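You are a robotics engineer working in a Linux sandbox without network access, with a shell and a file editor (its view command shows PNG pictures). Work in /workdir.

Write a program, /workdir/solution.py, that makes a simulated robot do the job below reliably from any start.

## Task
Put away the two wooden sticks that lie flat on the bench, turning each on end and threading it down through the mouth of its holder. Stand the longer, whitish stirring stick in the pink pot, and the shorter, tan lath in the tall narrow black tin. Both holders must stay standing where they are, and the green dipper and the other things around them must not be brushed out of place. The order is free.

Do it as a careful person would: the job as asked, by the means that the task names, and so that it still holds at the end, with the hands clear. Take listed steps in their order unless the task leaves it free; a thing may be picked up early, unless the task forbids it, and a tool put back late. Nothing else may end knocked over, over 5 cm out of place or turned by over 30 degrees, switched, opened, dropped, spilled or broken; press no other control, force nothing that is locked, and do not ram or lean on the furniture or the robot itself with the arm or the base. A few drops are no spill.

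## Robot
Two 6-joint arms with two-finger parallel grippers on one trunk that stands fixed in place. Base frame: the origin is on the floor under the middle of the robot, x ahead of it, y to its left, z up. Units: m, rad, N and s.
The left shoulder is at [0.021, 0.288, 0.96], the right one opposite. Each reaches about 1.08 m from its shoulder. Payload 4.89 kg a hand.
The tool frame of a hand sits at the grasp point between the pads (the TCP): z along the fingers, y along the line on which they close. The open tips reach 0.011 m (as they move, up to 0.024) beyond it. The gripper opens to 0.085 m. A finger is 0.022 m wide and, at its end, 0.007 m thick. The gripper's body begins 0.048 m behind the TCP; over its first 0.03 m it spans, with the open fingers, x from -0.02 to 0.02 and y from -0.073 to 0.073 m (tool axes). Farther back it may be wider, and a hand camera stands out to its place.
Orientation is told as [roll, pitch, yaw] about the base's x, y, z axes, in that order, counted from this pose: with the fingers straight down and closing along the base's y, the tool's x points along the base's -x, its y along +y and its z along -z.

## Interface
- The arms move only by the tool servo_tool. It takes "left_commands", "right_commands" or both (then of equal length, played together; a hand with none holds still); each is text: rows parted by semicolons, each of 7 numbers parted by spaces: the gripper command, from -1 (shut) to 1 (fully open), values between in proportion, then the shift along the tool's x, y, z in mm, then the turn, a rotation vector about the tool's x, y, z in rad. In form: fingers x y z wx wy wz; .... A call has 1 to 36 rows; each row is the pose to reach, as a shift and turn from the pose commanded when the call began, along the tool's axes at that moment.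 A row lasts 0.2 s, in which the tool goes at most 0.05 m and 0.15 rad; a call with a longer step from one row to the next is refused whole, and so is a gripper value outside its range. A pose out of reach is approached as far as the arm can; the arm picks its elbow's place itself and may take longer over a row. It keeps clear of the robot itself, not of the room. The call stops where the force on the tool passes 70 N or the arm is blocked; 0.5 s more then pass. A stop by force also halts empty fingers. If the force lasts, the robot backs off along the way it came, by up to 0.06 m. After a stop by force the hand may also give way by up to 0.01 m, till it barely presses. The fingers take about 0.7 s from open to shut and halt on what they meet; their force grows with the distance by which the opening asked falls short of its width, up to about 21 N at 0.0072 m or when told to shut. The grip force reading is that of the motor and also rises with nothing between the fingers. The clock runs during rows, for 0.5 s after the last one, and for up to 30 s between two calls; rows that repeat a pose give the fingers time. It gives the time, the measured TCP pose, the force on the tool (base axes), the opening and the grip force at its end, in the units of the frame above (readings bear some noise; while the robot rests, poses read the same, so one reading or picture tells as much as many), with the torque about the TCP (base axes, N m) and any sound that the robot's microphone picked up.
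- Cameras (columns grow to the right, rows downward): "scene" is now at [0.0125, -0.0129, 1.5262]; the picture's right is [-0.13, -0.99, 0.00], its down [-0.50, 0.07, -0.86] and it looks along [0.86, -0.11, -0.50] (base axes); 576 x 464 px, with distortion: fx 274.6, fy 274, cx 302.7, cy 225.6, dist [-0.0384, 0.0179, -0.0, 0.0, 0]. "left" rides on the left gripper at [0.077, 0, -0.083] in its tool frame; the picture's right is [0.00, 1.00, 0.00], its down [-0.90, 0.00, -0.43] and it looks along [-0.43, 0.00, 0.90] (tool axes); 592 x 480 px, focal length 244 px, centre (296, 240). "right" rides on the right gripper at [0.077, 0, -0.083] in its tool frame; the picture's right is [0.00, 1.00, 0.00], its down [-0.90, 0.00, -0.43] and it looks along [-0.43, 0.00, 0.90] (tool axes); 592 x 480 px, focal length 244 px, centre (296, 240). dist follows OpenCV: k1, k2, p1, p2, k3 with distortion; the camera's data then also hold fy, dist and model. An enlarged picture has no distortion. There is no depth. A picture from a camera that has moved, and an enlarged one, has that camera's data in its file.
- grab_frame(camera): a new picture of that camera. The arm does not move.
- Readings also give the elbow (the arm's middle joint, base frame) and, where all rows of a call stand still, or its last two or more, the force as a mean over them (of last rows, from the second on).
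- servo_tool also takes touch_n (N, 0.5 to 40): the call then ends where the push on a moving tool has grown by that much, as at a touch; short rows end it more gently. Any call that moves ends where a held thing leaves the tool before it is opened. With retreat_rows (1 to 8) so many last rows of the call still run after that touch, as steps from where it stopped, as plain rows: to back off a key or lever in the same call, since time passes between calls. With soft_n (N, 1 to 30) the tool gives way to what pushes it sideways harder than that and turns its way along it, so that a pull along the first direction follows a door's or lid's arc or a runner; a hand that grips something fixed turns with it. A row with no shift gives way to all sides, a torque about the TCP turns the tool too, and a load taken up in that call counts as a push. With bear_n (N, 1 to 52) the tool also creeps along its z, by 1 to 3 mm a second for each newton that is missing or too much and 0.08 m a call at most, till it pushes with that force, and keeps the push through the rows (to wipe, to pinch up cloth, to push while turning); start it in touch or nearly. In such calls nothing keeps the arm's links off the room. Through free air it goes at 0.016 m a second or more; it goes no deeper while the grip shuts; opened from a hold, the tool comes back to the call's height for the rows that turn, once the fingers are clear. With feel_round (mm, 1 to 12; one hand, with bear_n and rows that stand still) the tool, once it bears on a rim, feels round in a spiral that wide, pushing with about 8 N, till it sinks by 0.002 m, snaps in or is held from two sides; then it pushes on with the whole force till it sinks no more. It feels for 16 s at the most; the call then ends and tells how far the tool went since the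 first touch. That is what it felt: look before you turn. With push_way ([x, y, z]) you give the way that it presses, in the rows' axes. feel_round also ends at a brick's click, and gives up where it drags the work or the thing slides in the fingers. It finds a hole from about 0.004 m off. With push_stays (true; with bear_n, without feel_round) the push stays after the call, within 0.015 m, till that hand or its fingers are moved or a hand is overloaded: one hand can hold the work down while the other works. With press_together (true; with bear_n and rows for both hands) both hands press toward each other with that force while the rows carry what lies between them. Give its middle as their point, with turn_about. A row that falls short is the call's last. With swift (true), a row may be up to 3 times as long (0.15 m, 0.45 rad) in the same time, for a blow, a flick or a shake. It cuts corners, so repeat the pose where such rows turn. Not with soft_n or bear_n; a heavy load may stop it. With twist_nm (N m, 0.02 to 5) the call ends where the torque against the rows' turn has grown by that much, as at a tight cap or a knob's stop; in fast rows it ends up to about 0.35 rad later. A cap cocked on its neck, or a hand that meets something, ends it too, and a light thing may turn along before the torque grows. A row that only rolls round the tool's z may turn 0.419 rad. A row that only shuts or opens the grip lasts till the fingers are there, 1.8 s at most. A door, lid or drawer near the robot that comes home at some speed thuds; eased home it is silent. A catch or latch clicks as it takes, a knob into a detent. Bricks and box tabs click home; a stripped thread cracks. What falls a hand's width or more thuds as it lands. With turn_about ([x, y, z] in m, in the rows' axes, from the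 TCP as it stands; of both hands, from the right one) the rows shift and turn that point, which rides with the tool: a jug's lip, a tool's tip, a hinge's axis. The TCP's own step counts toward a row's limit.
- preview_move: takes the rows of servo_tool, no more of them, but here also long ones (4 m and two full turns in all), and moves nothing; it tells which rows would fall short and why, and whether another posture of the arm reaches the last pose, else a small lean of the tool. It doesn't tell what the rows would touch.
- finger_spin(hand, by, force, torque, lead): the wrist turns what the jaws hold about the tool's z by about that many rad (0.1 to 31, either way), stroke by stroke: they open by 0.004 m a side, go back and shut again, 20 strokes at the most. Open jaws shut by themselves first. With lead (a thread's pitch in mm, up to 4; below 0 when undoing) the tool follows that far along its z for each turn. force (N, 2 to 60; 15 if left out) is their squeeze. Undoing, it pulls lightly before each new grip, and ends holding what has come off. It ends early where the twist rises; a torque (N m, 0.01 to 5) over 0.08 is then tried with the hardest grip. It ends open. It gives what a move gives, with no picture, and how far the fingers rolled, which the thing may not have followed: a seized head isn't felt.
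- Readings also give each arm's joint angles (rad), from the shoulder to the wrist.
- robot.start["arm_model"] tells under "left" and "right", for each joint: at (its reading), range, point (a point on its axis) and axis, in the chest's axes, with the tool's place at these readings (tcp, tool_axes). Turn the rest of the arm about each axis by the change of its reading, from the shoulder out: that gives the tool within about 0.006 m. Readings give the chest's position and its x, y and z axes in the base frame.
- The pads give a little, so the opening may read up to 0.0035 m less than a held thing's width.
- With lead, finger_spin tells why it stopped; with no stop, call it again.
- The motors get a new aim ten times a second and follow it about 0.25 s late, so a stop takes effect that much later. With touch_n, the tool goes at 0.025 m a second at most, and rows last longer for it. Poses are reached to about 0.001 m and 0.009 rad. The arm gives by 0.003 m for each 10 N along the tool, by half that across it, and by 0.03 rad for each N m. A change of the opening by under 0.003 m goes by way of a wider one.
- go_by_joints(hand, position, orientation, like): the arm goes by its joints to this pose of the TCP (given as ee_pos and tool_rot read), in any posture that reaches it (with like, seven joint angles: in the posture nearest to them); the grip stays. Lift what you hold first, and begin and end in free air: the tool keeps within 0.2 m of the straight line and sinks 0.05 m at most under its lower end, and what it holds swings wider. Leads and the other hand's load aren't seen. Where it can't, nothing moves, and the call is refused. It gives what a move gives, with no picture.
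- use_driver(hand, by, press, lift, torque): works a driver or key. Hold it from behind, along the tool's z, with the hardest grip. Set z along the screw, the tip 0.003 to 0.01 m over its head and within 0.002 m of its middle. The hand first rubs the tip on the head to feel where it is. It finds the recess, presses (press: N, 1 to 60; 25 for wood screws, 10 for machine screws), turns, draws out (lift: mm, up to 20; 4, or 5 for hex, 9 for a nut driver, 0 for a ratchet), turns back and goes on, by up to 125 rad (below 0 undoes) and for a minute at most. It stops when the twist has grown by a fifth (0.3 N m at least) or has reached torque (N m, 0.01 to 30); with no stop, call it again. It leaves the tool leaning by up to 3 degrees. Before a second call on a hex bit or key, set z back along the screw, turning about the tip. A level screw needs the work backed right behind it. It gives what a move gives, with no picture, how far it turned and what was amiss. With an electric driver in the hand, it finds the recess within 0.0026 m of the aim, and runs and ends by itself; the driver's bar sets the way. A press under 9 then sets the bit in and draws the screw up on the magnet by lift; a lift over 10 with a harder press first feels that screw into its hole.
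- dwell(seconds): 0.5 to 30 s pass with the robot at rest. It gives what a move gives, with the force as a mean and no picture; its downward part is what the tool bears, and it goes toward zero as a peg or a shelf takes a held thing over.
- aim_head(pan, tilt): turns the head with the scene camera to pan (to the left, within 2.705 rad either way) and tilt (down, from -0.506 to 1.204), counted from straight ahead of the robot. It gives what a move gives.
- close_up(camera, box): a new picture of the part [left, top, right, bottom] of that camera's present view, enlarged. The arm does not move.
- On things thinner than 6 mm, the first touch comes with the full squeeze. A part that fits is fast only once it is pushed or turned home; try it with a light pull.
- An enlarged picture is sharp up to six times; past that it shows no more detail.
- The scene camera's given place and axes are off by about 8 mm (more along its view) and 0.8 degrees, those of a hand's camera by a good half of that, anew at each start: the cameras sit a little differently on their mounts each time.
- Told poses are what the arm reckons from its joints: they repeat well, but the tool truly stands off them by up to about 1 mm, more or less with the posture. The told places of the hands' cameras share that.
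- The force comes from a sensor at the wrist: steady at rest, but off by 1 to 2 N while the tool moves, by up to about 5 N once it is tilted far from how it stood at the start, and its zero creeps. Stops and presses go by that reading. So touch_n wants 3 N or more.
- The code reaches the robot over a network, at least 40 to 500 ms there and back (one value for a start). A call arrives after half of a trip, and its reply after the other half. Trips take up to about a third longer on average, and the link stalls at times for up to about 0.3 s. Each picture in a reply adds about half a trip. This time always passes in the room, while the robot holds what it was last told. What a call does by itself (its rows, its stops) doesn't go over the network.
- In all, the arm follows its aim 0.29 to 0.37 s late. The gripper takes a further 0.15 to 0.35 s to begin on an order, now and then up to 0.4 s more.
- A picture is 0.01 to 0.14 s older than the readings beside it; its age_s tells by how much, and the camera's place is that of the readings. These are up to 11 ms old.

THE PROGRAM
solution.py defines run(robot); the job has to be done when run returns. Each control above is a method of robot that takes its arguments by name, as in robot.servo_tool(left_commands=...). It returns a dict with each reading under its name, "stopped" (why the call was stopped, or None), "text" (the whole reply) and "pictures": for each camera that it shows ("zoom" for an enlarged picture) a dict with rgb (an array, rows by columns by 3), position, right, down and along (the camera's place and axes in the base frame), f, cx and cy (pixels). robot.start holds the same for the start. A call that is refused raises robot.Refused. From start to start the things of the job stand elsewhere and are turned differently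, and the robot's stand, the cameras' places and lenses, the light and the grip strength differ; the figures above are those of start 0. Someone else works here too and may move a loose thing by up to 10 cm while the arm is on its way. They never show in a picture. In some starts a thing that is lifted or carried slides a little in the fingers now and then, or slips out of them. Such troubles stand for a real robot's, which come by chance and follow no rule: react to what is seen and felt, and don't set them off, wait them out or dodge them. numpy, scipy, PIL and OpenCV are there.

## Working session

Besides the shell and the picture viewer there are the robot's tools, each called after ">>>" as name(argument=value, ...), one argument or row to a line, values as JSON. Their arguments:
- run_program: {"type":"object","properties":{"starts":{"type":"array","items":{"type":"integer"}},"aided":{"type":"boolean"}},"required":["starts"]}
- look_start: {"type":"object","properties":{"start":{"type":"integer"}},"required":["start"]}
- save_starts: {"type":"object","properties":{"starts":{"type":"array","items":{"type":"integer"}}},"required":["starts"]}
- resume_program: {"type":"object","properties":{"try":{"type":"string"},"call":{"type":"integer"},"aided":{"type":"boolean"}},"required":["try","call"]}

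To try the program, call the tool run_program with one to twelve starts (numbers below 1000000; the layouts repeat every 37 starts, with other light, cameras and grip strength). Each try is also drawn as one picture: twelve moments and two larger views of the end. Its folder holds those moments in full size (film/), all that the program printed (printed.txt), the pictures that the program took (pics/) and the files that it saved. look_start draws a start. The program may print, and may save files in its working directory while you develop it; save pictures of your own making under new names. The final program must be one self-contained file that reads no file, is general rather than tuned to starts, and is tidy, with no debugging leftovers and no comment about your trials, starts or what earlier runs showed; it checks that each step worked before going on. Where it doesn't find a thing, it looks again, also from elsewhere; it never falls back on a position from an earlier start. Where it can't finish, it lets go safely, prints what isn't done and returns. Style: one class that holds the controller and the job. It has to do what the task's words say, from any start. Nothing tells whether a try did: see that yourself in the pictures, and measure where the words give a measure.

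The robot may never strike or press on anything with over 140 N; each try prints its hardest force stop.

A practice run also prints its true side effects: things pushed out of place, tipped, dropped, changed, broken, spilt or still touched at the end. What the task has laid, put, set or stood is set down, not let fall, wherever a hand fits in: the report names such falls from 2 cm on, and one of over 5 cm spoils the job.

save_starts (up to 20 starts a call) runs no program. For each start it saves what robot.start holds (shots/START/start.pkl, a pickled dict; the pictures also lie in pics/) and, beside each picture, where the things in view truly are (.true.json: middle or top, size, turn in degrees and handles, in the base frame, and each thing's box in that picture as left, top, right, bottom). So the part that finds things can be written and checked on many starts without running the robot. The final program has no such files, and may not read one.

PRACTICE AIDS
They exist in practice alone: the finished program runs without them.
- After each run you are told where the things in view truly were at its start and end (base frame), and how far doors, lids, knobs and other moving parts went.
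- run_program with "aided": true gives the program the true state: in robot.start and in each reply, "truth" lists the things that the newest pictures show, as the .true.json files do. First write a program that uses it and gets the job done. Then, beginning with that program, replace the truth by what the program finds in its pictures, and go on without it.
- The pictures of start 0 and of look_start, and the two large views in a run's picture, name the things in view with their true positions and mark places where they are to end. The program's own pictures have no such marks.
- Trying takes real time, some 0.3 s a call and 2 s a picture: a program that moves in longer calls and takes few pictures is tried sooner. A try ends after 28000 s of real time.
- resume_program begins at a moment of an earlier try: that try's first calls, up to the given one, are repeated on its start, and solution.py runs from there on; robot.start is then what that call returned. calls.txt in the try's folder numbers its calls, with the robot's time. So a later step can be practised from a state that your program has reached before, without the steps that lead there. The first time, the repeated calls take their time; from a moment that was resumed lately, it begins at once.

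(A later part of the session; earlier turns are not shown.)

>>> run_program(
  starts=[0,9],
  aided=true,
)

```text
start 0: the program ran to its end; ended at 124 s after 63 calls; force stops 0; side effects: none; picture: runs/007_start0/film.png
truly, at the start (base frame, m): stirring stick middle [0.832, -0.256, 0.858], turned -86.0 degrees; wooden lath middle [0.805, -0.474, 0.858], turned -167.0 degrees; dark tin top [0.714, 0.031, 0.854], turned -118.0 degrees; green dipper middle [0.952, -0.028, 1.014], turned 122.0 degrees; tall tin middle [0.714, 0.031, 0.935], turned -118.0 degrees; pink pot middle [0.773, 0.151, 0.925], turned -4.0 degrees; ladle middle [0.731, 0.431, 0.973], turned 99.0 degrees; rusty corner iron middle [1.008, 0.005, 1.016], turned -78.0 degrees; grey rag middle [0.949, -0.214, 1.017], turned -120.0 degrees; grey bottle middle [1.024, 0.247, 1.008], turned -176.0 degrees; slurry basin middle [0.783, 0.497, 0.959], turned -90.0 degrees
truly, at the end (base frame, m): stirring stick middle [0.773, 0.152, 0.979], turned 170.0 degrees; wooden lath middle [0.714, 0.03, 0.954], turned 168.0 degrees; dark tin top [0.714, 0.031, 0.854], turned -118.0 degrees; green dipper middle [0.952, -0.028, 1.014], turned 122.0 degrees; grey rag middle [0.949, -0.214, 1.017], turned -120.0 degrees; ladle middle [0.731, 0.431, 0.973], turned 99.0 degrees; pink pot middle [0.773, 0.151, 0.925], turned -4.0 degrees
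grasp lath right [0.017 0.    1.    0.21  0.   ] 0.011
 down None [ 2.76650236e-05  3.62791331e-04 -3.50115276e-04]
shut 31.5 w 0.0211 centre err (tool) [-0.0002  0.0013 -0.0001] tilt 0 yaw -166.0 z [0.85, 0.866] None
lift 33.4 w 0.0209 centre err (tool) [-0.      0.0012 -0.0002] tilt 1 yaw -166.0 z [0.889, 0.906] None
hover 44.1 w 0.0209 centre err (tool) [-0.      0.0014  0.0007] tilt 90 yaw -34.0 z [1.05, 1.25] None
in 49.1 w 0.0209 centre err (tool) [-0.0004  0.0013  0.0003] tilt 90 yaw -128.0 z [1.0, 1.2] None
low 55.9 w 0.0209 centre err (tool) [0.0002 0.0013 0.0008] tilt 90 yaw 30.0 z [0.869, 1.069] None
floor 58.6 w 0.0209 centre err (tool) [-0.0003  0.0017  0.0009] tilt 90 yaw -44.0 z [0.854, 1.054] stopped in row 10 (right hand): the force on the tool changed by as much as was asked; the commanded pose now lies on the row's line, as far along as the tool got
 floor at [-0.0003 -0.0002 -0.0003]
open 60.2 w 0.0499 centre err (tool) [-0.0003  0.0008  0.0013] tilt 90 yaw 168.0 z [0.854, 1.054] None
grasp stirring stick right [ 0.03  0.   -1.   -0.21 -0.12] 0.006
 down None [ 0.00042196  0.00072503 -0.00017791]
shut 83.5 w 0.0271 centre err (tool) [-0.0008  0.0006 -0.    ] tilt 1 yaw -93.0 z [0.85, 0.867] None
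lift 85.2 w 0.0271 centre err (tool) [-0.0005 -0.      0.001 ] tilt 1 yaw -93.0 z [0.888, 0.906] None
hover 94.2 w 0.0271 centre err (tool) [-0.0029 -0.0002  0.0013] tilt 91 yaw -158.0 z [1.033, 1.283] None
in 98.9 w 0.0269 centre err (tool) [-0.0029 -0.0005  0.001 ] tilt 90 yaw 148.0 z [0.983, 1.233] None
low 105.0 w 0.0269 centre err (tool) [-0.0032  0.0003  0.0007] tilt 90 yaw -93.0 z [0.87, 1.121] None
floor 108.0 w 0.0269 centre err (tool) [-0.0027  0.0002  0.0011] tilt 90 yaw -150.0 z [0.854, 1.104] stopped in row 12 (right hand): the force on the tool changed by as much as was asked; the commanded pose now lies on the row's line, as far along as the tool got
 floor at [ 0.0002  0.0003 -0.0018]
open 109.5 w 0.0559 centre err (tool) [-0.0027  0.0012  0.0002] tilt 91 yaw 170.0 z [0.854, 1.104] None
SETBACK no clear route for the right arm
SETBACK no clear route for the right arm
END {'name': 'wooden lath', 'centre': [0.714, 0.03, 0.954], 'size': [0.2, 0.02, 0.016], 'yaw': 168.0, 'tilt': 90, 'foot_top_z': [0.854, 1.054]}
END {'name': 'stirring stick', 'centre': [0.773, 0.152, 0.979], 'size': [0.25, 0.026, 0.017], 'yaw': 170.0, 'tilt': 90, 'foot_top_z': [0.854, 1.104]}

start 9: the program ran to its end; ended at 159 s after 79 calls; force stops 0; side effects: none; picture: runs/007_start9/film.png
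truly, at the start (base frame, m): stirring stick middle [0.653, 0.345, 0.858], turned 142.0 degrees; wooden lath middle [1.001, 0.181, 0.858], turned -119.0 degrees; dark tin top [0.547, 0.523, 0.854], turned -9.0 degrees; green dipper middle [0.728, 0.619, 1.014], turned 167.0 degrees; pink pot middle [0.443, 0.583, 0.925], turned 133.0 degrees; tall tin middle [0.547, 0.523, 0.935], turned -9.0 degrees; ladle middle [0.247, 0.787, 0.973], turned 144.0 degrees; rusty corner iron middle [0.745, 0.681, 1.016], turned -33.0 degrees; grey bottle middle [0.585, 0.864, 1.008], turned -131.0 degrees
truly, at the end (base frame, m): stirring stick middle [0.433, 0.554, 0.976], turned -110.0 degrees; pink pot top [0.443, 0.583, 0.854], turned 133.0 degrees; wooden lath middle [0.566, 0.53, 0.954], turned 55.0 degrees; dark tin top [0.554, 0.527, 0.854], turned -6.0 degrees; green dipper middle [0.728, 0.619, 1.014], turned 167.0 degrees; pink pot middle [0.443, 0.583, 0.925], turned 133.0 degrees; grey rag middle [0.857, 0.485, 1.017], turned -75.0 degrees; tall tin middle [0.554, 0.527, 0.935], turned -6.0 degrees
[ 0.017  0.52  -1.    -0.     0.   ] 0.019
 down None [-2.64530369e-05 -1.41255350e-04  3.31659470e-05]
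shut 72.2 w 0.02 centre err (tool) [ 0.0003 -0.0004 -0.0003] tilt 0 yaw -128.0 z [0.85, 0.866] None
lift 74.1 w 0.02 centre err (tool) [ 0.0005  0.     -0.0007] tilt 0 yaw -128.0 z [0.89, 0.906] None
hover 85.6 w 0.0205 centre err (tool) [-0.0127 -0.0034  0.0197] tilt 101 yaw -168.0 z [1.051, 1.251] None
LARGE SLIP
in 89.9 w 0.0205 centre err (tool) [-0.0155 -0.0019  0.0232] tilt 103 yaw -165.0 z [1.019, 1.218] stopped in row 9 (left hand): the force on the tool changed by as much as was asked; the commanded pose now lies on the row's line, as far along as the tool got
low 97.1 w 0.02 centre err (tool) [-0.013  -0.0013  0.0203] tilt 101 yaw -163.0 z [0.87, 1.07] None
floor 99.8 w 0.02 centre err (tool) [-0.0131 -0.0005  0.02  ] tilt 101 yaw -163.0 z [0.855, 1.055] stopped in row 10 (left hand): the force on the tool changed by as much as was asked; the commanded pose now lies on the row's line, as far along as the tool got
 floor at [ 0.0002  0.     -0.0002]
open 101.4 w 0.05 centre err (tool) [-0.0221 -0.0022  0.0376] tilt 90 yaw 55.0 z [0.854, 1.054] None
grasp stirring stick left [ 0.07  0.26 -1.   -0.    0.  ] 0.025
 down None [-0.00078173 -0.00016909  0.00072503]
shut 124.2 w 0.0259 centre err (tool) [0.0011 0.0004 0.0005] tilt 0 yaw 142.0 z [0.85, 0.867] None
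lift 126.0 w 0.0259 centre err (tool) [ 0.0011 -0.0003  0.0008] tilt 0 yaw 142.0 z [0.888, 0.906] None
hover 134.6 w 0.0259 centre err (tool) [-0.0002 -0.      0.0059] tilt 94 yaw -114.0 z [1.03, 1.281] None
in 139.0 w 0.0259 centre err (tool) [-0.0002 -0.0003  0.0056] tilt 94 yaw -105.0 z [0.98, 1.231] None
low 144.8 w 0.0259 centre err (tool) [0.002  0.0002 0.0063] tilt 94 yaw -105.0 z [0.864, 1.115] None
floor 147.0 w 0.0259 centre err (tool) [ 0.0028 -0.0004  0.0061] tilt 94 yaw -114.0 z [0.854, 1.105] stopped in row 8 (left hand): the force on the tool changed by as much as was asked; the commanded pose now lies on the row's line, as far along as the tool got
 floor at [-0.0002 -0.0002  0.004 ]
open 148.3 w 0.0564 centre err (tool) [ 0.0136 -0.0001 -0.0227] tilt 108 yaw -110.0 z [0.854, 1.097] None
END {'name': 'wooden lath', 'centre': [0.566, 0.53, 0.954], 'size': [0.2, 0.02, 0.016], 'yaw': 55.0, 'tilt': 90, 'foot_top_z': [0.854, 1.054]}
END {'name': 'stirring stick', 'centre': [0.433, 0.554, 0.976], 'size': [0.25, 0.026, 0.017], 'yaw': -110.0, 'tilt': 108, 'foot_top_z': [0.854, 1.097]}
```

```bash
cd /workdir && ls && wc -l src/*.py && cat src/a_head.py src/b_geom.py
```

```text
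cat.py
common.py
exp.py
fing.py
lib0.py
mont.py
ortho.py
pics
runs
shots
solution.py
src
start0
t_kin.py
t_plan.py
tab.py
view
   81 src/a_head.py
  209 src/b_geom.py
  214 src/c_plan.py
   80 src/d_move.py
  110 src/z_aided.py
  694 total
"""Stand the stirring stick in the pink pot and the lath in the black tin.

The cameras find the bench, the sticks and the holders by matching edge models. Every move
is checked against a ball model of the arms and a map of the furniture, which is laid out
from the bench's front right corner. Lengths are in metres and angles in radians.
"""
import itertools
from types import SimpleNamespace

import cv2
import numpy as np
from scipy.spatial.transform import Rotation

UP = np.array([0.0, 0.0, 1.0])
HANDS = ("right", "left")

# The job. "grips" are the allowed distances from a stick's upper end to the fingers.
STICKS = {
    "lath": dict(length=0.200, width=0.020, height=0.016, holder="tin", grips=(0.017,)),
    "stirring stick": dict(length=0.250, width=0.026, height=0.017, holder="pot",
                           grips=(0.07, 0.05, 0.03)),
}
HOLDERS = {
    "tin": dict(radius=0.026, height=0.170),
    "pot": dict(radius=0.055, height=0.151),
}
HOLDER_FLOOR = 0.004

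# The furniture in the bench frame: x to the back, y to the left, z up from the floor.
BENCH_Z, BENCH_DEPTH, WALL_Y = 0.85, 0.53, -0.013
CHEST = (0.197, 0.50, 0.245, 0.79, 0.974)           # x from, x to, y from, y to, top
KEEP_OUT_BOXES = (CHEST,
                  (0.29, 0.39, 0.21, 0.25, 0.95),   # the chest's handle
                  (0.21, 0.60, 0.28, 1.00, 1.08),   # whatever stands on the chest
                  (0.22, 0.60, 0.79, 2.00, 1.25))   # the back of the bench beyond the chest
KEEP_OUT_DISCS = ((0.325, 0.457, 0.170, 0.974, 0.998),  # x, y, radius, from z, to z: the lid
                  (0.108, 1.074, 0.215, 0.850, 1.095))  # the basin

# The arm and the gripper.
UPPER_ARM, FOREARM, WRIST_SIDE, WRIST_AHEAD, TOOL_LENGTH = 0.425, 0.392, 0.134, 0.100, 0.242
FULL_OPENING, PAD_HALF_WIDTH, PAD_THICKNESS = 0.0852, 0.011, 0.0075
CAMERA_PLACE = np.array([0.077, 0.0, -0.083])
ROW_SHIFT, ROW_TURN, MAX_ROWS = 0.035, 0.11, 36

# What each hand's camera looks at, and from where, while it is out of work (bench frame).
VIEWPOINTS = {"right": ((0.15, 0.30, 0.85), (-0.10, 0.30, 1.33)),
              "left": ((0.10, 0.60, 0.92), (-0.10, 0.95, 1.33))}

CLEARANCE = 0.004       # least gap between the ball model and anything around it
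APPROACH = 0.07         # a grasp begins this far back along the fingers
LIFT = 0.04             # a grasped stick is first lifted straight up by this much
RELEASE = 0.03          # the fingers open by this much to let go
HOVER = 0.03            # height of a stick's foot over the mouth before it is threaded


class Setback(Exception):
    """A step did not work as planned; the job looks again and starts that stick anew."""


class StickJob:
    """The controller and the job."""

    def __init__(self, robot):
        self.robot = robot
        self.state = robot.start
        self.rng = np.random.default_rng(0)
        model = robot.start["arm_model"]
        chest = np.array(robot.start["chest position"])
        self.shoulder = {hand: chest + model[hand]["point"][0] for hand in HANDS}
        limits = np.delete(np.array(model["right"]["range"]), 2, axis=0)
        self.q_min = np.maximum(limits[:, 0] + 0.06, [-3, -1.2, 0.3, -0.2, 0.35, -4])
        self.q_max = np.minimum(limits[:, 1] - 0.06, [3, 1.6, 2.7, 3.9, 2.8, 4])
        self.grip = dict.fromkeys(HANDS, 1.0)
        self.head = robot.start["pictures"]["scene"]["position"]
        self.bench = None       # the corner's x and y, and the bench's turn
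        self.parks = {}         # hand -> joint angles from which it overlooks the bench
        self.holders = {}       # name -> x, y
        self.lying = {}         # name -> a stick on the bench
        self.standing = set()   # names of the sticks that are in their holders
        self.load = None        # the stick in a hand, in that hand's tool frame

    # ------------------------------------------------------------------ small helpers

    @staticmethod
    def unit(v):
        return v / np.linalg.norm(v, axis=-1, keepdims=True)

    @staticmethod
    def level(angle):
        """The horizontal unit vector with this heading."""
        return np.stack([np.cos(angle), np.sin(angle), np.zeros_like(angle)], axis=-1)

    @staticmethod
    def turn(vector):
        return Rotation.from_rotvec(vector).as_matrix()

    def axes(self, x, z):
        """The rotation with this z axis whose x axis is as near as can be to x."""
        z = self.unit(z)
        y = self.unit(np.cross(z, x))
        return np.stack([np.cross(y, z), y, np.broadcast_to(z, y.shape)], axis=-1)

    def from_bench(self, points):
        return np.asarray(points) @ self.turn(UP * self.bench[2]).T + [*self.bench[:2], 0]

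    def to_bench(self, points):
        return (np.asarray(points) - [*self.bench[:2], 0]) @ self.turn(UP * self.bench[2])

    def maximise(self, score, start, spread, rounds=8, count=150):
        """Cross-entropy search: the best parameters near start, and their score."""
        mean = np.array(start, float)
        best, cov = mean, np.diag(np.square(spread) + 1e-16)
        for _ in range(rounds):
            tries = self.rng.multivariate_normal(mean, cov, count, method="cholesky")
            tries[0] = best
            values = score(tries)
            order = np.argsort(-values)
            elite, best = tries[order[:count // 8]], tries[order[0]]
            cov = 0.25 * cov + 0.75 * (elite - mean).T @ (elite - mean) / len(elite)
            mean = elite.mean(axis=0)
        return best, values[order[0]]

    # ------------------------------------------------------------------ kinematics

    @staticmethod
    def mirror(hand):
        """The left arm is the mirror image of the right one."""
        return np.array([1.0, 1.0 if hand == "right" else -1.0, 1.0])

    def joints_for(self, hand, position, rotation):
        """Joint angles for tool poses, elbow up; NaN where a pose is out of range."""
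        flip = self.mirror(hand)
        x, z = rotation[..., 0] * flip, rotation[..., 2] * flip
        wrist = (position - self.shoulder[hand]) * flip - TOOL_LENGTH * z
        with np.errstate(invalid="ignore"):
            pan = (np.arctan2(wrist[..., 1], wrist[..., 0])
                   - np.arcsin(WRIST_SIDE / np.hypot(wrist[..., 0], wrist[..., 1])))
            out, side = self.level(pan), self.level(pan + np.pi / 2)
            ahead = self.unit(np.cross(z, side))
            wrist = wrist - WRIST_AHEAD * ahead
            a, b = (wrist * out).sum(-1), wrist[..., 2]
            elbow = np.arccos((a * a + b * b - UPPER_ARM ** 2 - FOREARM ** 2)
                              / (2 * UPPER_ARM * FOREARM))
            lift = np.arctan2(a, b) - np.arctan2(FOREARM * np.sin(elbow),
                                                 UPPER_ARM + FOREARM * np.cos(elbow))
            pitch = lift + elbow + np.arctan2(ahead[..., 2], (ahead * out).sum(-1))
            swing = np.arccos((z * side).sum(-1))
            roll = np.arctan2((x * np.cross(ahead, z)).sum(-1), -(x * ahead).sum(-1))
        q = np.stack([pan, lift, elbow, (pitch + 1.3) % (2 * np.pi) - 1.3, swing, roll], axis=-1)
        in_range = ((q >= self.q_min) & (q <= self.q_max)).all(-1, keepdims=True)
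        return np.where(in_range, q, np.nan)

    def links(self, hand, q):
        """The arm's joints and the tool's pose for these joint angles."""
        pan, lift, elbow, pitch, swing, roll = np.moveaxis(q[..., None], -2, 0)
        out, side = self.level(pan[..., 0]), self.level(pan[..., 0] + np.pi / 2)
        bend = lift + elbow
        at_elbow = UPPER_ARM * (out * np.sin(lift) + UP * np.cos(lift))
        at_wrist = at_elbow + FOREARM * (out * np.sin(bend) + UP * np.cos(bend))
        ahead = out * np.cos(bend - pitch) - UP * np.sin(bend - pitch)
        z = side * np.cos(swing) - np.cross(ahead, side) * np.sin(swing)
        x = np.cross(ahead, z) * np.sin(roll) - ahead * np.cos(roll)
        tcp = at_wrist + WRIST_SIDE * side + WRIST_AHEAD * ahead + TOOL_LENGTH * z
        flip, base = self.mirror(hand), self.shoulder[hand]
        return SimpleNamespace(elbow=base + at_elbow * flip, wrist=base + at_wrist * flip,
                               side=side * flip, ahead=ahead * flip, position=base + tcp * flip,
                               rotation=self.axes(x * flip, z * flip))

    def joints(self, hand):
        return np.delete(np.array(self.state[hand + "_joint angles"]), 2)

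    def pose(self, hand):
        rotation = Rotation.from_euler("xyz", self.state[hand + "_tool_rot"]).as_matrix()
        return np.array(self.state[hand + "_ee_pos"]), rotation * [-1, 1, -1]

    def opening(self, hand):
        return self.state[hand + "_gripper_width"]

    # ------------------------------------------------------------------ clearance

    @staticmethod
    def finger_angle(opening):
        return np.arccos((opening / 2 - 0.0057) / 0.0575)

    def tip(self, opening):
        """How far the finger tips reach beyond the TCP."""
        return 0.0575 * np.sin(self.finger_angle(opening)) - 0.0336

    def hand_balls(self, opening):
        """Balls (x, y, z, radius) in the tool frame: those of the fingers, and the others."""
        tip, pad = self.tip(opening), opening / 2 + PAD_THICKNESS / 2
        lever = self.finger_angle(opening) - 1.0
        pivot = np.array([opening / 2 + 0.0255, tip - 0.0505])
        knuckle = np.array([0.0306 + 0.0318 * np.cos(lever), -0.0876 + 0.0318 * np.sin(lever)])
        fingers, body = [], []
        for side in (-1, 1):
            fingers += [(x, side * pad, tip - back, 0.004)
                        for x in (-0.007, 0.007) for back in (0.004, 0.018, 0.033)]
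            fingers.append((0, side * (pad + 0.002), tip - 0.014, 0.007))
            for x in (-0.01, 0.01):
                body.append((x, side * (pad + 0.004), tip - 0.044, 0.01))
                body += [(0.7 * x, side * y, z, 0.008) for y, z in np.linspace(pivot, knuckle, 3)]
            body.append((0, side * 0.018, -0.086, 0.028))
        body += [(0, 0, -0.115, 0.04), (-0.038, 0, -0.09, 0.019), (-0.038, 0, -0.115, 0.019),
                 (0.05, 0, -0.11, 0.014), (0.081, 0, -0.096, 0.021)]
        return np.array(fingers), np.array(body)

    def arm_balls(self, hand, links):
        """Centres and radii of the balls that wrap the arm from shoulder to flange."""
        side, base, z = links.side, self.shoulder[hand], links.rotation[..., 2]
        middle = links.position - TOOL_LENGTH * z
        balls = [(base + (links.elbow - base) * f + 0.138 * side, 0.07)
                 for f in np.linspace(0, 1, 6)]
        balls += [(links.elbow + s * side, 0.065) for s in (0.025, 0.08)]
        balls += [(links.elbow + (links.wrist - links.elbow) * f + 0.007 * side, 0.047)
                  for f in np.arange(1, 8) / 8]
        balls += [(links.wrist + s * side, 0.046) for s in (-0.013, 0.035, 0.085, 0.134)]
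        balls += [(middle - 0.05 * links.ahead, 0.046)]
        balls += [(middle + s * z, 0.046) for s in (-0.02, 0.03, 0.08)]
        return np.stack([c for c, _ in balls], axis=-2), np.array([r for _, r in balls])

    def balls(self, hand, q, opening, load=None):
        """All balls of an arm: centres, radii and which belong to the fingers or the load."""
        links = self.links(hand, q)
        centres, radii = self.arm_balls(hand, links)
        working, body = self.hand_balls(opening)
        if load is not None:
            line = load.top + load.axis * np.linspace(0.008, load.length - 0.008, 12)[:, None]
            working = np.vstack([working, np.c_[line, np.full(12, 0.014)]])
        tool = np.vstack([body, working])
        placed = links.position[..., None, :] + tool[:, :3] @ np.swapaxes(links.rotation, -1, -2)
        radii = np.r_[radii, tool[:, 3]]
        is_working = np.arange(len(radii)) >= len(radii) - len(working)
        return np.concatenate([centres, placed], axis=-2), radii, is_working

    @staticmethod
    def outside(*excess):
        """The distance to a shape, from how far a point lies beyond it in each direction."""
        worst = np.maximum.reduce(excess)
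        return np.where(worst > 0, np.sqrt(sum(np.maximum(e, 0) ** 2 for e in excess)), worst)

    def distances(self, points):
        """The distance from points to each thing in the room, by name."""
        x, y, z = np.moveaxis(self.to_bench(points), -1, 0).astype(np.float32)
        furniture = [y - WALL_Y, BENCH_DEPTH - x]
        furniture += [self.outside(np.maximum(x0 - x, x - x1), np.maximum(y0 - y, y - y1), z - top)
                      for x0, x1, y0, y1, top in KEEP_OUT_BOXES]
        furniture += [self.outside(np.hypot(x - cx, y - cy) - r, np.maximum(z0 - z, z - z1))
                      for cx, cy, r, z0, z1 in KEEP_OUT_DISCS]
        found = {"bench": z - BENCH_Z, "furniture": np.minimum.reduce(furniture)}
        for name, place in self.holders.items():
            cx, cy, _ = self.to_bench([*place, 0])
            radius, height = HOLDERS[name]["radius"], HOLDERS[name]["height"]
            for stick in self.standing:
                if STICKS[stick]["holder"] == name:
                    radius, height = 1.25 * radius, HOLDER_FLOOR + STICKS[stick]["length"]
            found[name] = self.outside(np.hypot(x - cx, y - cy) - radius, z - BENCH_Z - height)
        for name, stick in self.lying.items():
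            offset = points - stick.centre
            found[name] = self.outside(np.abs(offset @ stick.axis) - stick.length / 2,
                                       np.abs(offset @ np.cross(UP, stick.axis)) - stick.width / 2,
                                       offset[..., 2] - stick.height / 2)
        return found

    def clearance(self, hand, q, opening, load=None, touching=()):
        """The least gap of the arm in each posture; -1 where the posture is NaN.

        The fingers and the load are allowed to meet the things named in touching.
        """
        gaps = np.full(q.shape[:-1], -1.0)
        valid = np.isfinite(q).all(-1)
        if valid.any():
            centres, radii, is_working = self.balls(hand, q[valid], opening, load)
            nearest = np.minimum.reduce([np.where(is_working, 1, d) if name in touching else d
                                         for name, d in self.distances(centres).items()])
            other = HANDS[hand == "right"]
            others, sizes, _ = self.balls(other, self.joints(other), self.opening(other))
            others, sizes = others[sizes > 0.02], sizes[sizes > 0.02]
            large = centres[:, radii > 0.012]
            squares = (large ** 2).sum(-1)[..., None] + (others ** 2).sum(-1) - 2 * large @ others.T
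            apart = (np.sqrt(np.abs(squares)) - sizes).min(-1) - radii[radii > 0.012] - 0.05
            gaps[valid] = np.minimum((nearest - radii).min(-1), apart.min(-1))
        return gaps

    def line_clearance(self, hand, start, end, rotation, opening, load=None, touching=(), count=6):
        """The least gap along straight moves of the tool."""
        steps = np.linspace(start, end, count)
        q = self.joints_for(hand, steps, np.broadcast_to(rotation, steps.shape + (3,)))
        return self.clearance(hand, q, opening, load, touching).min(axis=0)
```

```bash
cd /workdir && cat src/c_plan.py src/d_move.py
```

```text
    # ------------------------------------------------------------------ planning

    def sight(self, hand, q, eye, targets):
        """How widely the lines of sight from eye to the targets pass an arm."""
        centres, radii, is_working = self.balls(hand, np.nan_to_num(q), 0.02)
        centres, radii = centres[..., ~is_working, None, :] - eye, radii[~is_working, None]
        rays = np.asarray(targets) - eye
        along = np.clip((centres * rays).sum(-1) / (rays ** 2).sum(-1), 0, 1)
        return (np.linalg.norm(centres - along[..., None] * rays, axis=-1) - radii).min((-1, -2))

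    def plan_viewpoint(self, hand, target, eye):
        """Joint angles with the hand's camera near eye, aimed at target, out of the head's view."""
        eyes = eye + self.rng.normal(size=(800, 3)) * [0.12, 0.12, 0.06]
        ray = self.unit(target - eyes)
        under = self.unit(np.cross(ray, np.cross(ray, UP)))
        rotation = self.axes(under, ray + 0.17 * under)
        q = self.joints_for(hand, eyes - rotation @ CAMERA_PLACE, rotation)
        gap = self.clearance(hand, q, FULL_OPENING)
        work = self.from_bench([(x, y, z) for x, z in ((0.03, BENCH_Z), (0.12, BENCH_Z + 0.2))
                                for y in (0.05, 0.3, 0.55, 0.8)])
        value = (4 * np.minimum(gap, 0.04) - np.linalg.norm(eyes - eye, axis=1)
                 + 3 * np.minimum(self.sight(hand, q, self.head, work), 0.02))
        best = np.argmax(np.where(gap > CLEARANCE, value, -np.inf))
        return q[best] if gap[best] > CLEARANCE else None

    def plan_route(self, hand, goal):
        """A clear curve through the joint angles from the present posture to goal."""
        start, opening = self.joints(hand), self.opening(hand)
        load = self.load if self.load is not None and self.load.hand == hand else None
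        ends = self.clearance(hand, np.array([start, goal]), opening, load).min()
        needed = min(CLEARANCE, ends - 0.001)

        def curve(inner, count):
            t = np.linspace(0, 1, count)[:, None]
            inner = np.clip(inner.reshape(-1, 2, 1, 6), self.q_min, self.q_max)
            return ((1 - t) ** 3 * start + 3 * t * (1 - t) ** 2 * inner[:, 0]
                    + 3 * t * t * (1 - t) * inner[:, 1] + t ** 3 * goal)

        def score(inner):
            q = curve(inner, 26)
            gap = self.clearance(hand, q, opening, load)
            cost = (0.3 * np.linalg.norm(np.diff(q, axis=1), axis=2).sum(1)
                    + 150 * (np.maximum(0.04 - gap, 0) ** 2).sum(1)
                    + 100 * np.maximum(needed + 0.001 - gap, 0).sum(1))
            if load is not None:
                links = self.links(hand, q)
                middle = links.position + links.rotation @ (load.top + load.axis * load.length / 2)
                x, y, z = np.moveaxis(self.to_bench(middle), -1, 0)
                off_bench = (np.maximum(0.1 - x, 0)
                             + np.clip(np.minimum(x - 0.14, y - CHEST[2] + 0.05), 0, None))
                cost += (10 * off_bench + 3 * (z - BENCH_Z)).mean(1)
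            return -cost

        inner = np.linspace(start, goal, 4)[1:3].ravel()
        straight = curve(inner, 120)[0]
        if load is None and self.clearance(hand, straight, opening).min() > min(0.03, ends - 0.001):
            return straight
        for width in (1.0, 1.5, 2.0):
            spread = width * np.tile([0.2, 0.25, 0.3, 0.4, 0.25, 0.5], 2)
            path = curve(self.maximise(score, inner, spread, rounds=10, count=120)[0], 120)[0]
            if self.clearance(hand, path, opening, load).min() >= needed:
                return path
        return None

    def plan_threading(self, load):
        """The best side from which to lower the load into its holder, or None."""
        hand, holder = load.hand, STICKS[load.name]["holder"]
        floor = np.array([*self.holders[holder], BENCH_Z + HOLDER_FLOOR])
        mouth = floor + UP * (HOLDERS[holder]["height"] - HOLDER_FLOOR)
        across = self.level(np.radians(np.arange(-180, 180, 10.0)))
        in_tool = self.axes(np.array([0.0, 1.0, 0.0]), load.axis)
        rotation = self.axes(across, -UP) @ in_tool.T
        foot = rotation @ (load.top + load.axis * load.length)
        low, high = floor - foot, mouth + UP * HOVER - foot
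        away = low - 0.07 * rotation[..., 2]
        loose = load.width + RELEASE
        gap = np.minimum(
            self.line_clearance(hand, high, low, rotation, load.width, load, (holder, "bench")),
            self.line_clearance(hand, low, away, rotation, loose, None, (holder,)))
        q = self.joints_for(hand, high, rotation)
        other = HANDS[hand == "right"]
        position, frame = self.pose(other)
        seen = [self.sight(hand, q, eye, [mouth, mouth + 0.1 * UP])
                for eye in (self.head, position + frame @ CAMERA_PLACE)]
        value = (np.minimum(gap, 0.025) + 0.5 * np.minimum(seen, 0.04).sum(0)
                 - 0.01 * (q[:, 4] - np.pi / 2) ** 2)
        best = np.argmax(np.where(gap > CLEARANCE, value, -np.inf))
        if gap[best] <= CLEARANCE:
            return None
        return SimpleNamespace(q=q[best], gap=gap[best])

    def held(self, hand, stick, grip, pitch, depth):
        """The stick as it lies in the tool frame once it is grasped."""
        axis = np.array([np.cos(pitch), 0.0, np.sin(pitch)])
        top = np.array([0.0, 0.0, self.tip(stick.width) - depth]) - grip * axis
        return SimpleNamespace(hand=hand, name=stick.name, length=stick.length, width=stick.width,
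                               height=stick.height, top=top, axis=axis)

    def plan_grasp(self, stick, holds, near=None):
        """The best grasp near one end of a lying stick, or None.

        holds lists the (hand, grip, pitch) with which the stick can be threaded. The hand's
        camera is on the side of the free end. With near, a grasp like that one is preferred.
        """
        opening, best = stick.width + 0.02, None
        for hand in HANDS:
            ways = [(*hold[1:], end, roll, yaw) for hold in holds if hold[0] == hand
                    for end in (1, -1) for yaw in (0, -0.12, 0.12)
                    for roll in np.linspace(-0.21, 0.21, 7)]
            if not ways:
                continue
            grip, pitch, end, roll, yaw = np.array(ways).T
            free = stick.axis * end[:, None]
            rotation = (self.turn(UP * yaw[:, None]) @ self.turn(free * roll[:, None])
                        @ self.axes(free, free * np.tan(pitch)[:, None] - UP))
            rise = np.abs(rotation[:, 2])
            depth = (stick.height / 2 - 0.002 - PAD_HALF_WIDTH * rise[:, 0]
                     - (opening / 2 + PAD_THICKNESS) * rise[:, 1]) / rise[:, 2]
            z = rotation[..., 2]
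            position = (stick.centre - free * (stick.length / 2 - grip[:, None])
                        - z * (self.tip(stick.width) - depth[:, None]))
            before = np.where(depth[:, None] > -0.002, position - APPROACH * z, np.nan)
            touching = ("bench", stick.name)
            gap = np.minimum(*[self.line_clearance(hand, start, position, rotation, opening, None,
                                                   touching, 3)
                               for start in (before, position + LIFT * UP)])
            q = self.joints_for(hand, before, rotation)
            value = (np.minimum(gap, 0.02) - 0.3 * roll ** 2 - 0.03 * np.abs(yaw) - 0.012 * pitch
                     + 0.08 * grip - 0.004 * np.abs(q[:, 5]) / np.pi)
            if near is not None:
                value -= 0.02 * np.abs(q - near.q).max(1) + (hand != near.hand)
            i = np.argmax(np.where(gap > CLEARANCE, value, -np.inf))
            if gap[i] > CLEARANCE and (best is None or value[i] > best.value):
                best = SimpleNamespace(hand=hand, q=q[i], position=position[i], opening=opening,
                                       rotation=rotation[i], value=value[i], gap=gap[i],
                                       load=self.held(hand, stick, grip[i], pitch[i], depth[i]),
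                                       way=ways[i])
        return best

    def workable_holds(self, stick):
        """The (hand, grip, pitch) with which the stick could be threaded into its holder."""
        return [(hand, grip, pitch)
                for hand, grip, pitch in itertools.product(HANDS, STICKS[stick.name]["grips"],
                                                           (0.0, 0.26, 0.52))
                if self.plan_threading(self.held(hand, stick, grip, pitch, 0.003)) is not None]

    def dragged(self, stick, along, pull):
        """Where a stick comes to lie if it is pulled sideways at a point along it."""
        spread = stick.length ** 2 / 12
        share = spread / (spread + along ** 2)
        axis = self.unit(stick.axis + pull * share * along / spread)
        return SimpleNamespace(**{**vars(stick), "centre": stick.centre + pull * share,
                                  "axis": axis})

    def slides_freely(self, stick, along, pull):
        """Whether the dragged stick stays on the bench and away from the other things."""
        stages = [self.dragged(stick, along, pull * f) for f in np.linspace(0, 1, 5)]
        points = np.array([s.centre + s.axis * np.linspace(-0.5, 0.5, 11)[:, None] * s.length
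                           for s in stages])
        found = self.distances(points)
        loose = np.minimum.reduce([d for name, d in found.items()
                                   if name not in ("bench", "furniture", stick.name)]).min(1)
        x = self.to_bench(points[-1])[:, 0]
        return (loose[1:].min() > min(0.035, loose[0]) and found["furniture"][-1].min() > 0
                and x.min() > -0.02 and x.mean() > 0.035)

    def plan_hook(self, hand, stick, along, pull, near=None):
        """How the shut fingers reach behind the stick, or onto it, and pull; or None."""
        back = -self.unit(pull)
        ways = np.array(list(itertools.product((0.016, 0.009, 0.002, -0.006), (1, -1),
                                               (0.1, 0.3, 0.5, 0.62, 0.74), (0, -0.4, 0.4))))
        beyond, facing, lean, pitch = ways.T[..., None]
        rotation = self.axes(stick.axis * facing,
                             back * np.tan(lean) + stick.axis * np.tan(pitch) - UP)
        lower_side = -np.sign(rotation[:, 2, 1:2]) * rotation[..., 1]
        edge = stick.centre + stick.axis * along + back * (stick.width / 2 + beyond)
        edge[:, 2] = BENCH_Z + 0.004 + PAD_HALF_WIDTH * np.abs(rotation[:, 2, 0])
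        position = edge - self.tip(0) * rotation[..., 2] - PAD_THICKNESS * lower_side
        above = position + 0.025 * UP
        before = above - 0.05 * rotation[..., 2]
        legs = ((before, above), (position, position + pull), (position + pull, above + pull))
        gap = np.minimum.reduce([self.line_clearance(hand, a, b, rotation, 0, None,
                                                     ("bench", stick.name), 3) for a, b in legs])
        q = self.joints_for(hand, before, rotation)
        value = (np.minimum(gap, 0.012) + (0.5 * beyond - 0.005 * lean - 0.01 * np.abs(pitch))[:, 0]
                 - 0.002 * np.abs(q[:, 5]))
        if near is not None:
            value -= 0.02 * np.abs(q - near.q).max(1)
        i = np.argmax(np.where(gap > CLEARANCE, value, -np.inf))
        if gap[i] <= CLEARANCE:
            return None
        return SimpleNamespace(hand=hand, q=q[i], above=above[i], position=position[i],
                               rotation=rotation[i], along=along, pull=pull, value=value[i],
                               gap=gap[i], way=ways[i])

    def plan_drag(self, stick, holds):
        """The best sideways pull that leaves the stick where it can be grasped, or None."""
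        best = None
        for side, along in itertools.product((1, -1), (0, -0.3, 0.3)):
            for distance in (0.025, 0.05, 0.075, 0.1, 0.13, 0.16):
                pull = side * distance * np.cross(UP, stick.axis)
                point = along * stick.length
                if distance * abs(along) > 0.023 or not self.slides_freely(stick, point, pull):
                    break
                grasp = self.plan_grasp(self.dragged(stick, point, pull), holds)
                if grasp is None:
                    continue
                for hand in HANDS:
                    hook = self.plan_hook(hand, stick, point, pull)
                    if hook is not None:
                        hook.value += grasp.value - 0.04 * distance - 0.03 * abs(along)
                        best = hook if best is None or hook.value > best.value else best
        return best

    # ------------------------------------------------------------------ motion

    def servo(self, hand, shifts, turns, **options):
        rows = "; ".join(" ".join(f"{v:.4f}" for v in (self.grip[hand], *shift * 1000, *turn))
                         for shift, turn in zip(shifts, turns))
        try:
            self.state = self.robot.servo_tool(**{hand + "_commands": rows}, **options)
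        except self.robot.Refused as refusal:
            raise Setback(f"a move was refused: {refusal}") from refusal
        return self.state["stopped"]

    def follow(self, hand, positions, rotations, **options):
        """Lead the tool through the poses, one a row. Returns why it stopped, or None."""
        while len(positions):
            position, rotation = self.pose(hand)
            turns = Rotation.from_matrix(rotation.T @ rotations[:MAX_ROWS]).as_rotvec()
            count = int(np.cumprod(np.linalg.norm(turns, axis=1) < 2.3).sum())
            stopped = self.servo(hand, (positions[:count] - position) @ rotation, turns[:count],
                                 **options)
            if stopped:
                return stopped
            positions, rotations = positions[count:], rotations[count:]
        return None

    def slide(self, hand, target, rotation=None, step=0.015, **options):
        """Move the tool in a straight line. Returns why it stopped, or None."""
        position, start = self.pose(hand)
        turn = np.zeros(3)
        if rotation is not None:
            turn = Rotation.from_matrix(rotation @ start.T).as_rotvec()
        rows = int(max(np.linalg.norm(target - position) / step, np.linalg.norm(turn) / 0.06)) + 1
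        share = np.arange(1, rows + 1)[:, None] / rows
        return self.follow(hand, position + share * (target - position),
                           self.turn(share * turn) @ start, **options)

    def sweep(self, hand, path):
        """Follow a path of joint angles, easing in and out."""
        links = self.links(hand, path)
        turns = Rotation.from_matrix(links.rotation[1:] @ np.swapaxes(links.rotation[:-1], 1, 2))
        effort = np.maximum(np.linalg.norm(np.diff(links.position, axis=0), axis=1) / ROW_SHIFT,
                            turns.magnitude() / ROW_TURN)
        done = np.r_[0, np.cumsum(effort + 1e-9)]
        t = np.linspace(0, 1, int(1.5 * done[-1]) + 3)[1:]
        wanted = done[-1] * t * t * (3 - 2 * t)
        links = self.links(hand, np.column_stack([np.interp(wanted, done, q) for q in path.T]))
        stopped = self.follow(hand, links.position, links.rotation)
        if stopped:
            raise Setback(f"the {hand} arm was {stopped}")
        if np.abs(self.joints(hand) - path[-1]).max() > 0.1:
            raise Setback(f"the {hand} arm did not get where it was sent")

    def travel(self, hand, goal):
        """Go to the joint angles by a clear route."""
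        if np.abs(self.joints(hand) - goal).max() > 0.015:
            path = self.plan_route(hand, goal)
            if path is None:
                raise Setback(f"no clear route for the {hand} arm")
            self.sweep(hand, path)

    def fingers(self, hand, opening):
        self.grip[hand] = min(2 * opening / FULL_OPENING - 1, 1.0)
        self.servo(hand, np.zeros((1, 3)), np.zeros((1, 3)))

    def raise_hand(self, hand):
        """Lift a hand and draw it in along its arm's own plane, before the room is known."""
        position, rotation = self.pose(hand)
        out = self.level(self.joints(hand)[0]) * self.mirror(hand)
        reach = (position - self.shoulder[hand]) @ out
        self.slide(hand, position + 0.08 * UP, step=0.03)
        self.slide(hand, position + (0.42 - reach) * out + (1.38 - position[2]) * UP, step=0.03)

    def park(self, hand):
        """Take a hand to where its camera overlooks the bench."""
        if hand not in self.parks:
            goal = self.plan_viewpoint(hand, *self.from_bench(VIEWPOINTS[hand]))
            if goal is None:
                raise Setback(f"no place from which the {hand} hand can look")
            self.parks[hand] = goal
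        self.travel(hand, self.parks[hand])
```

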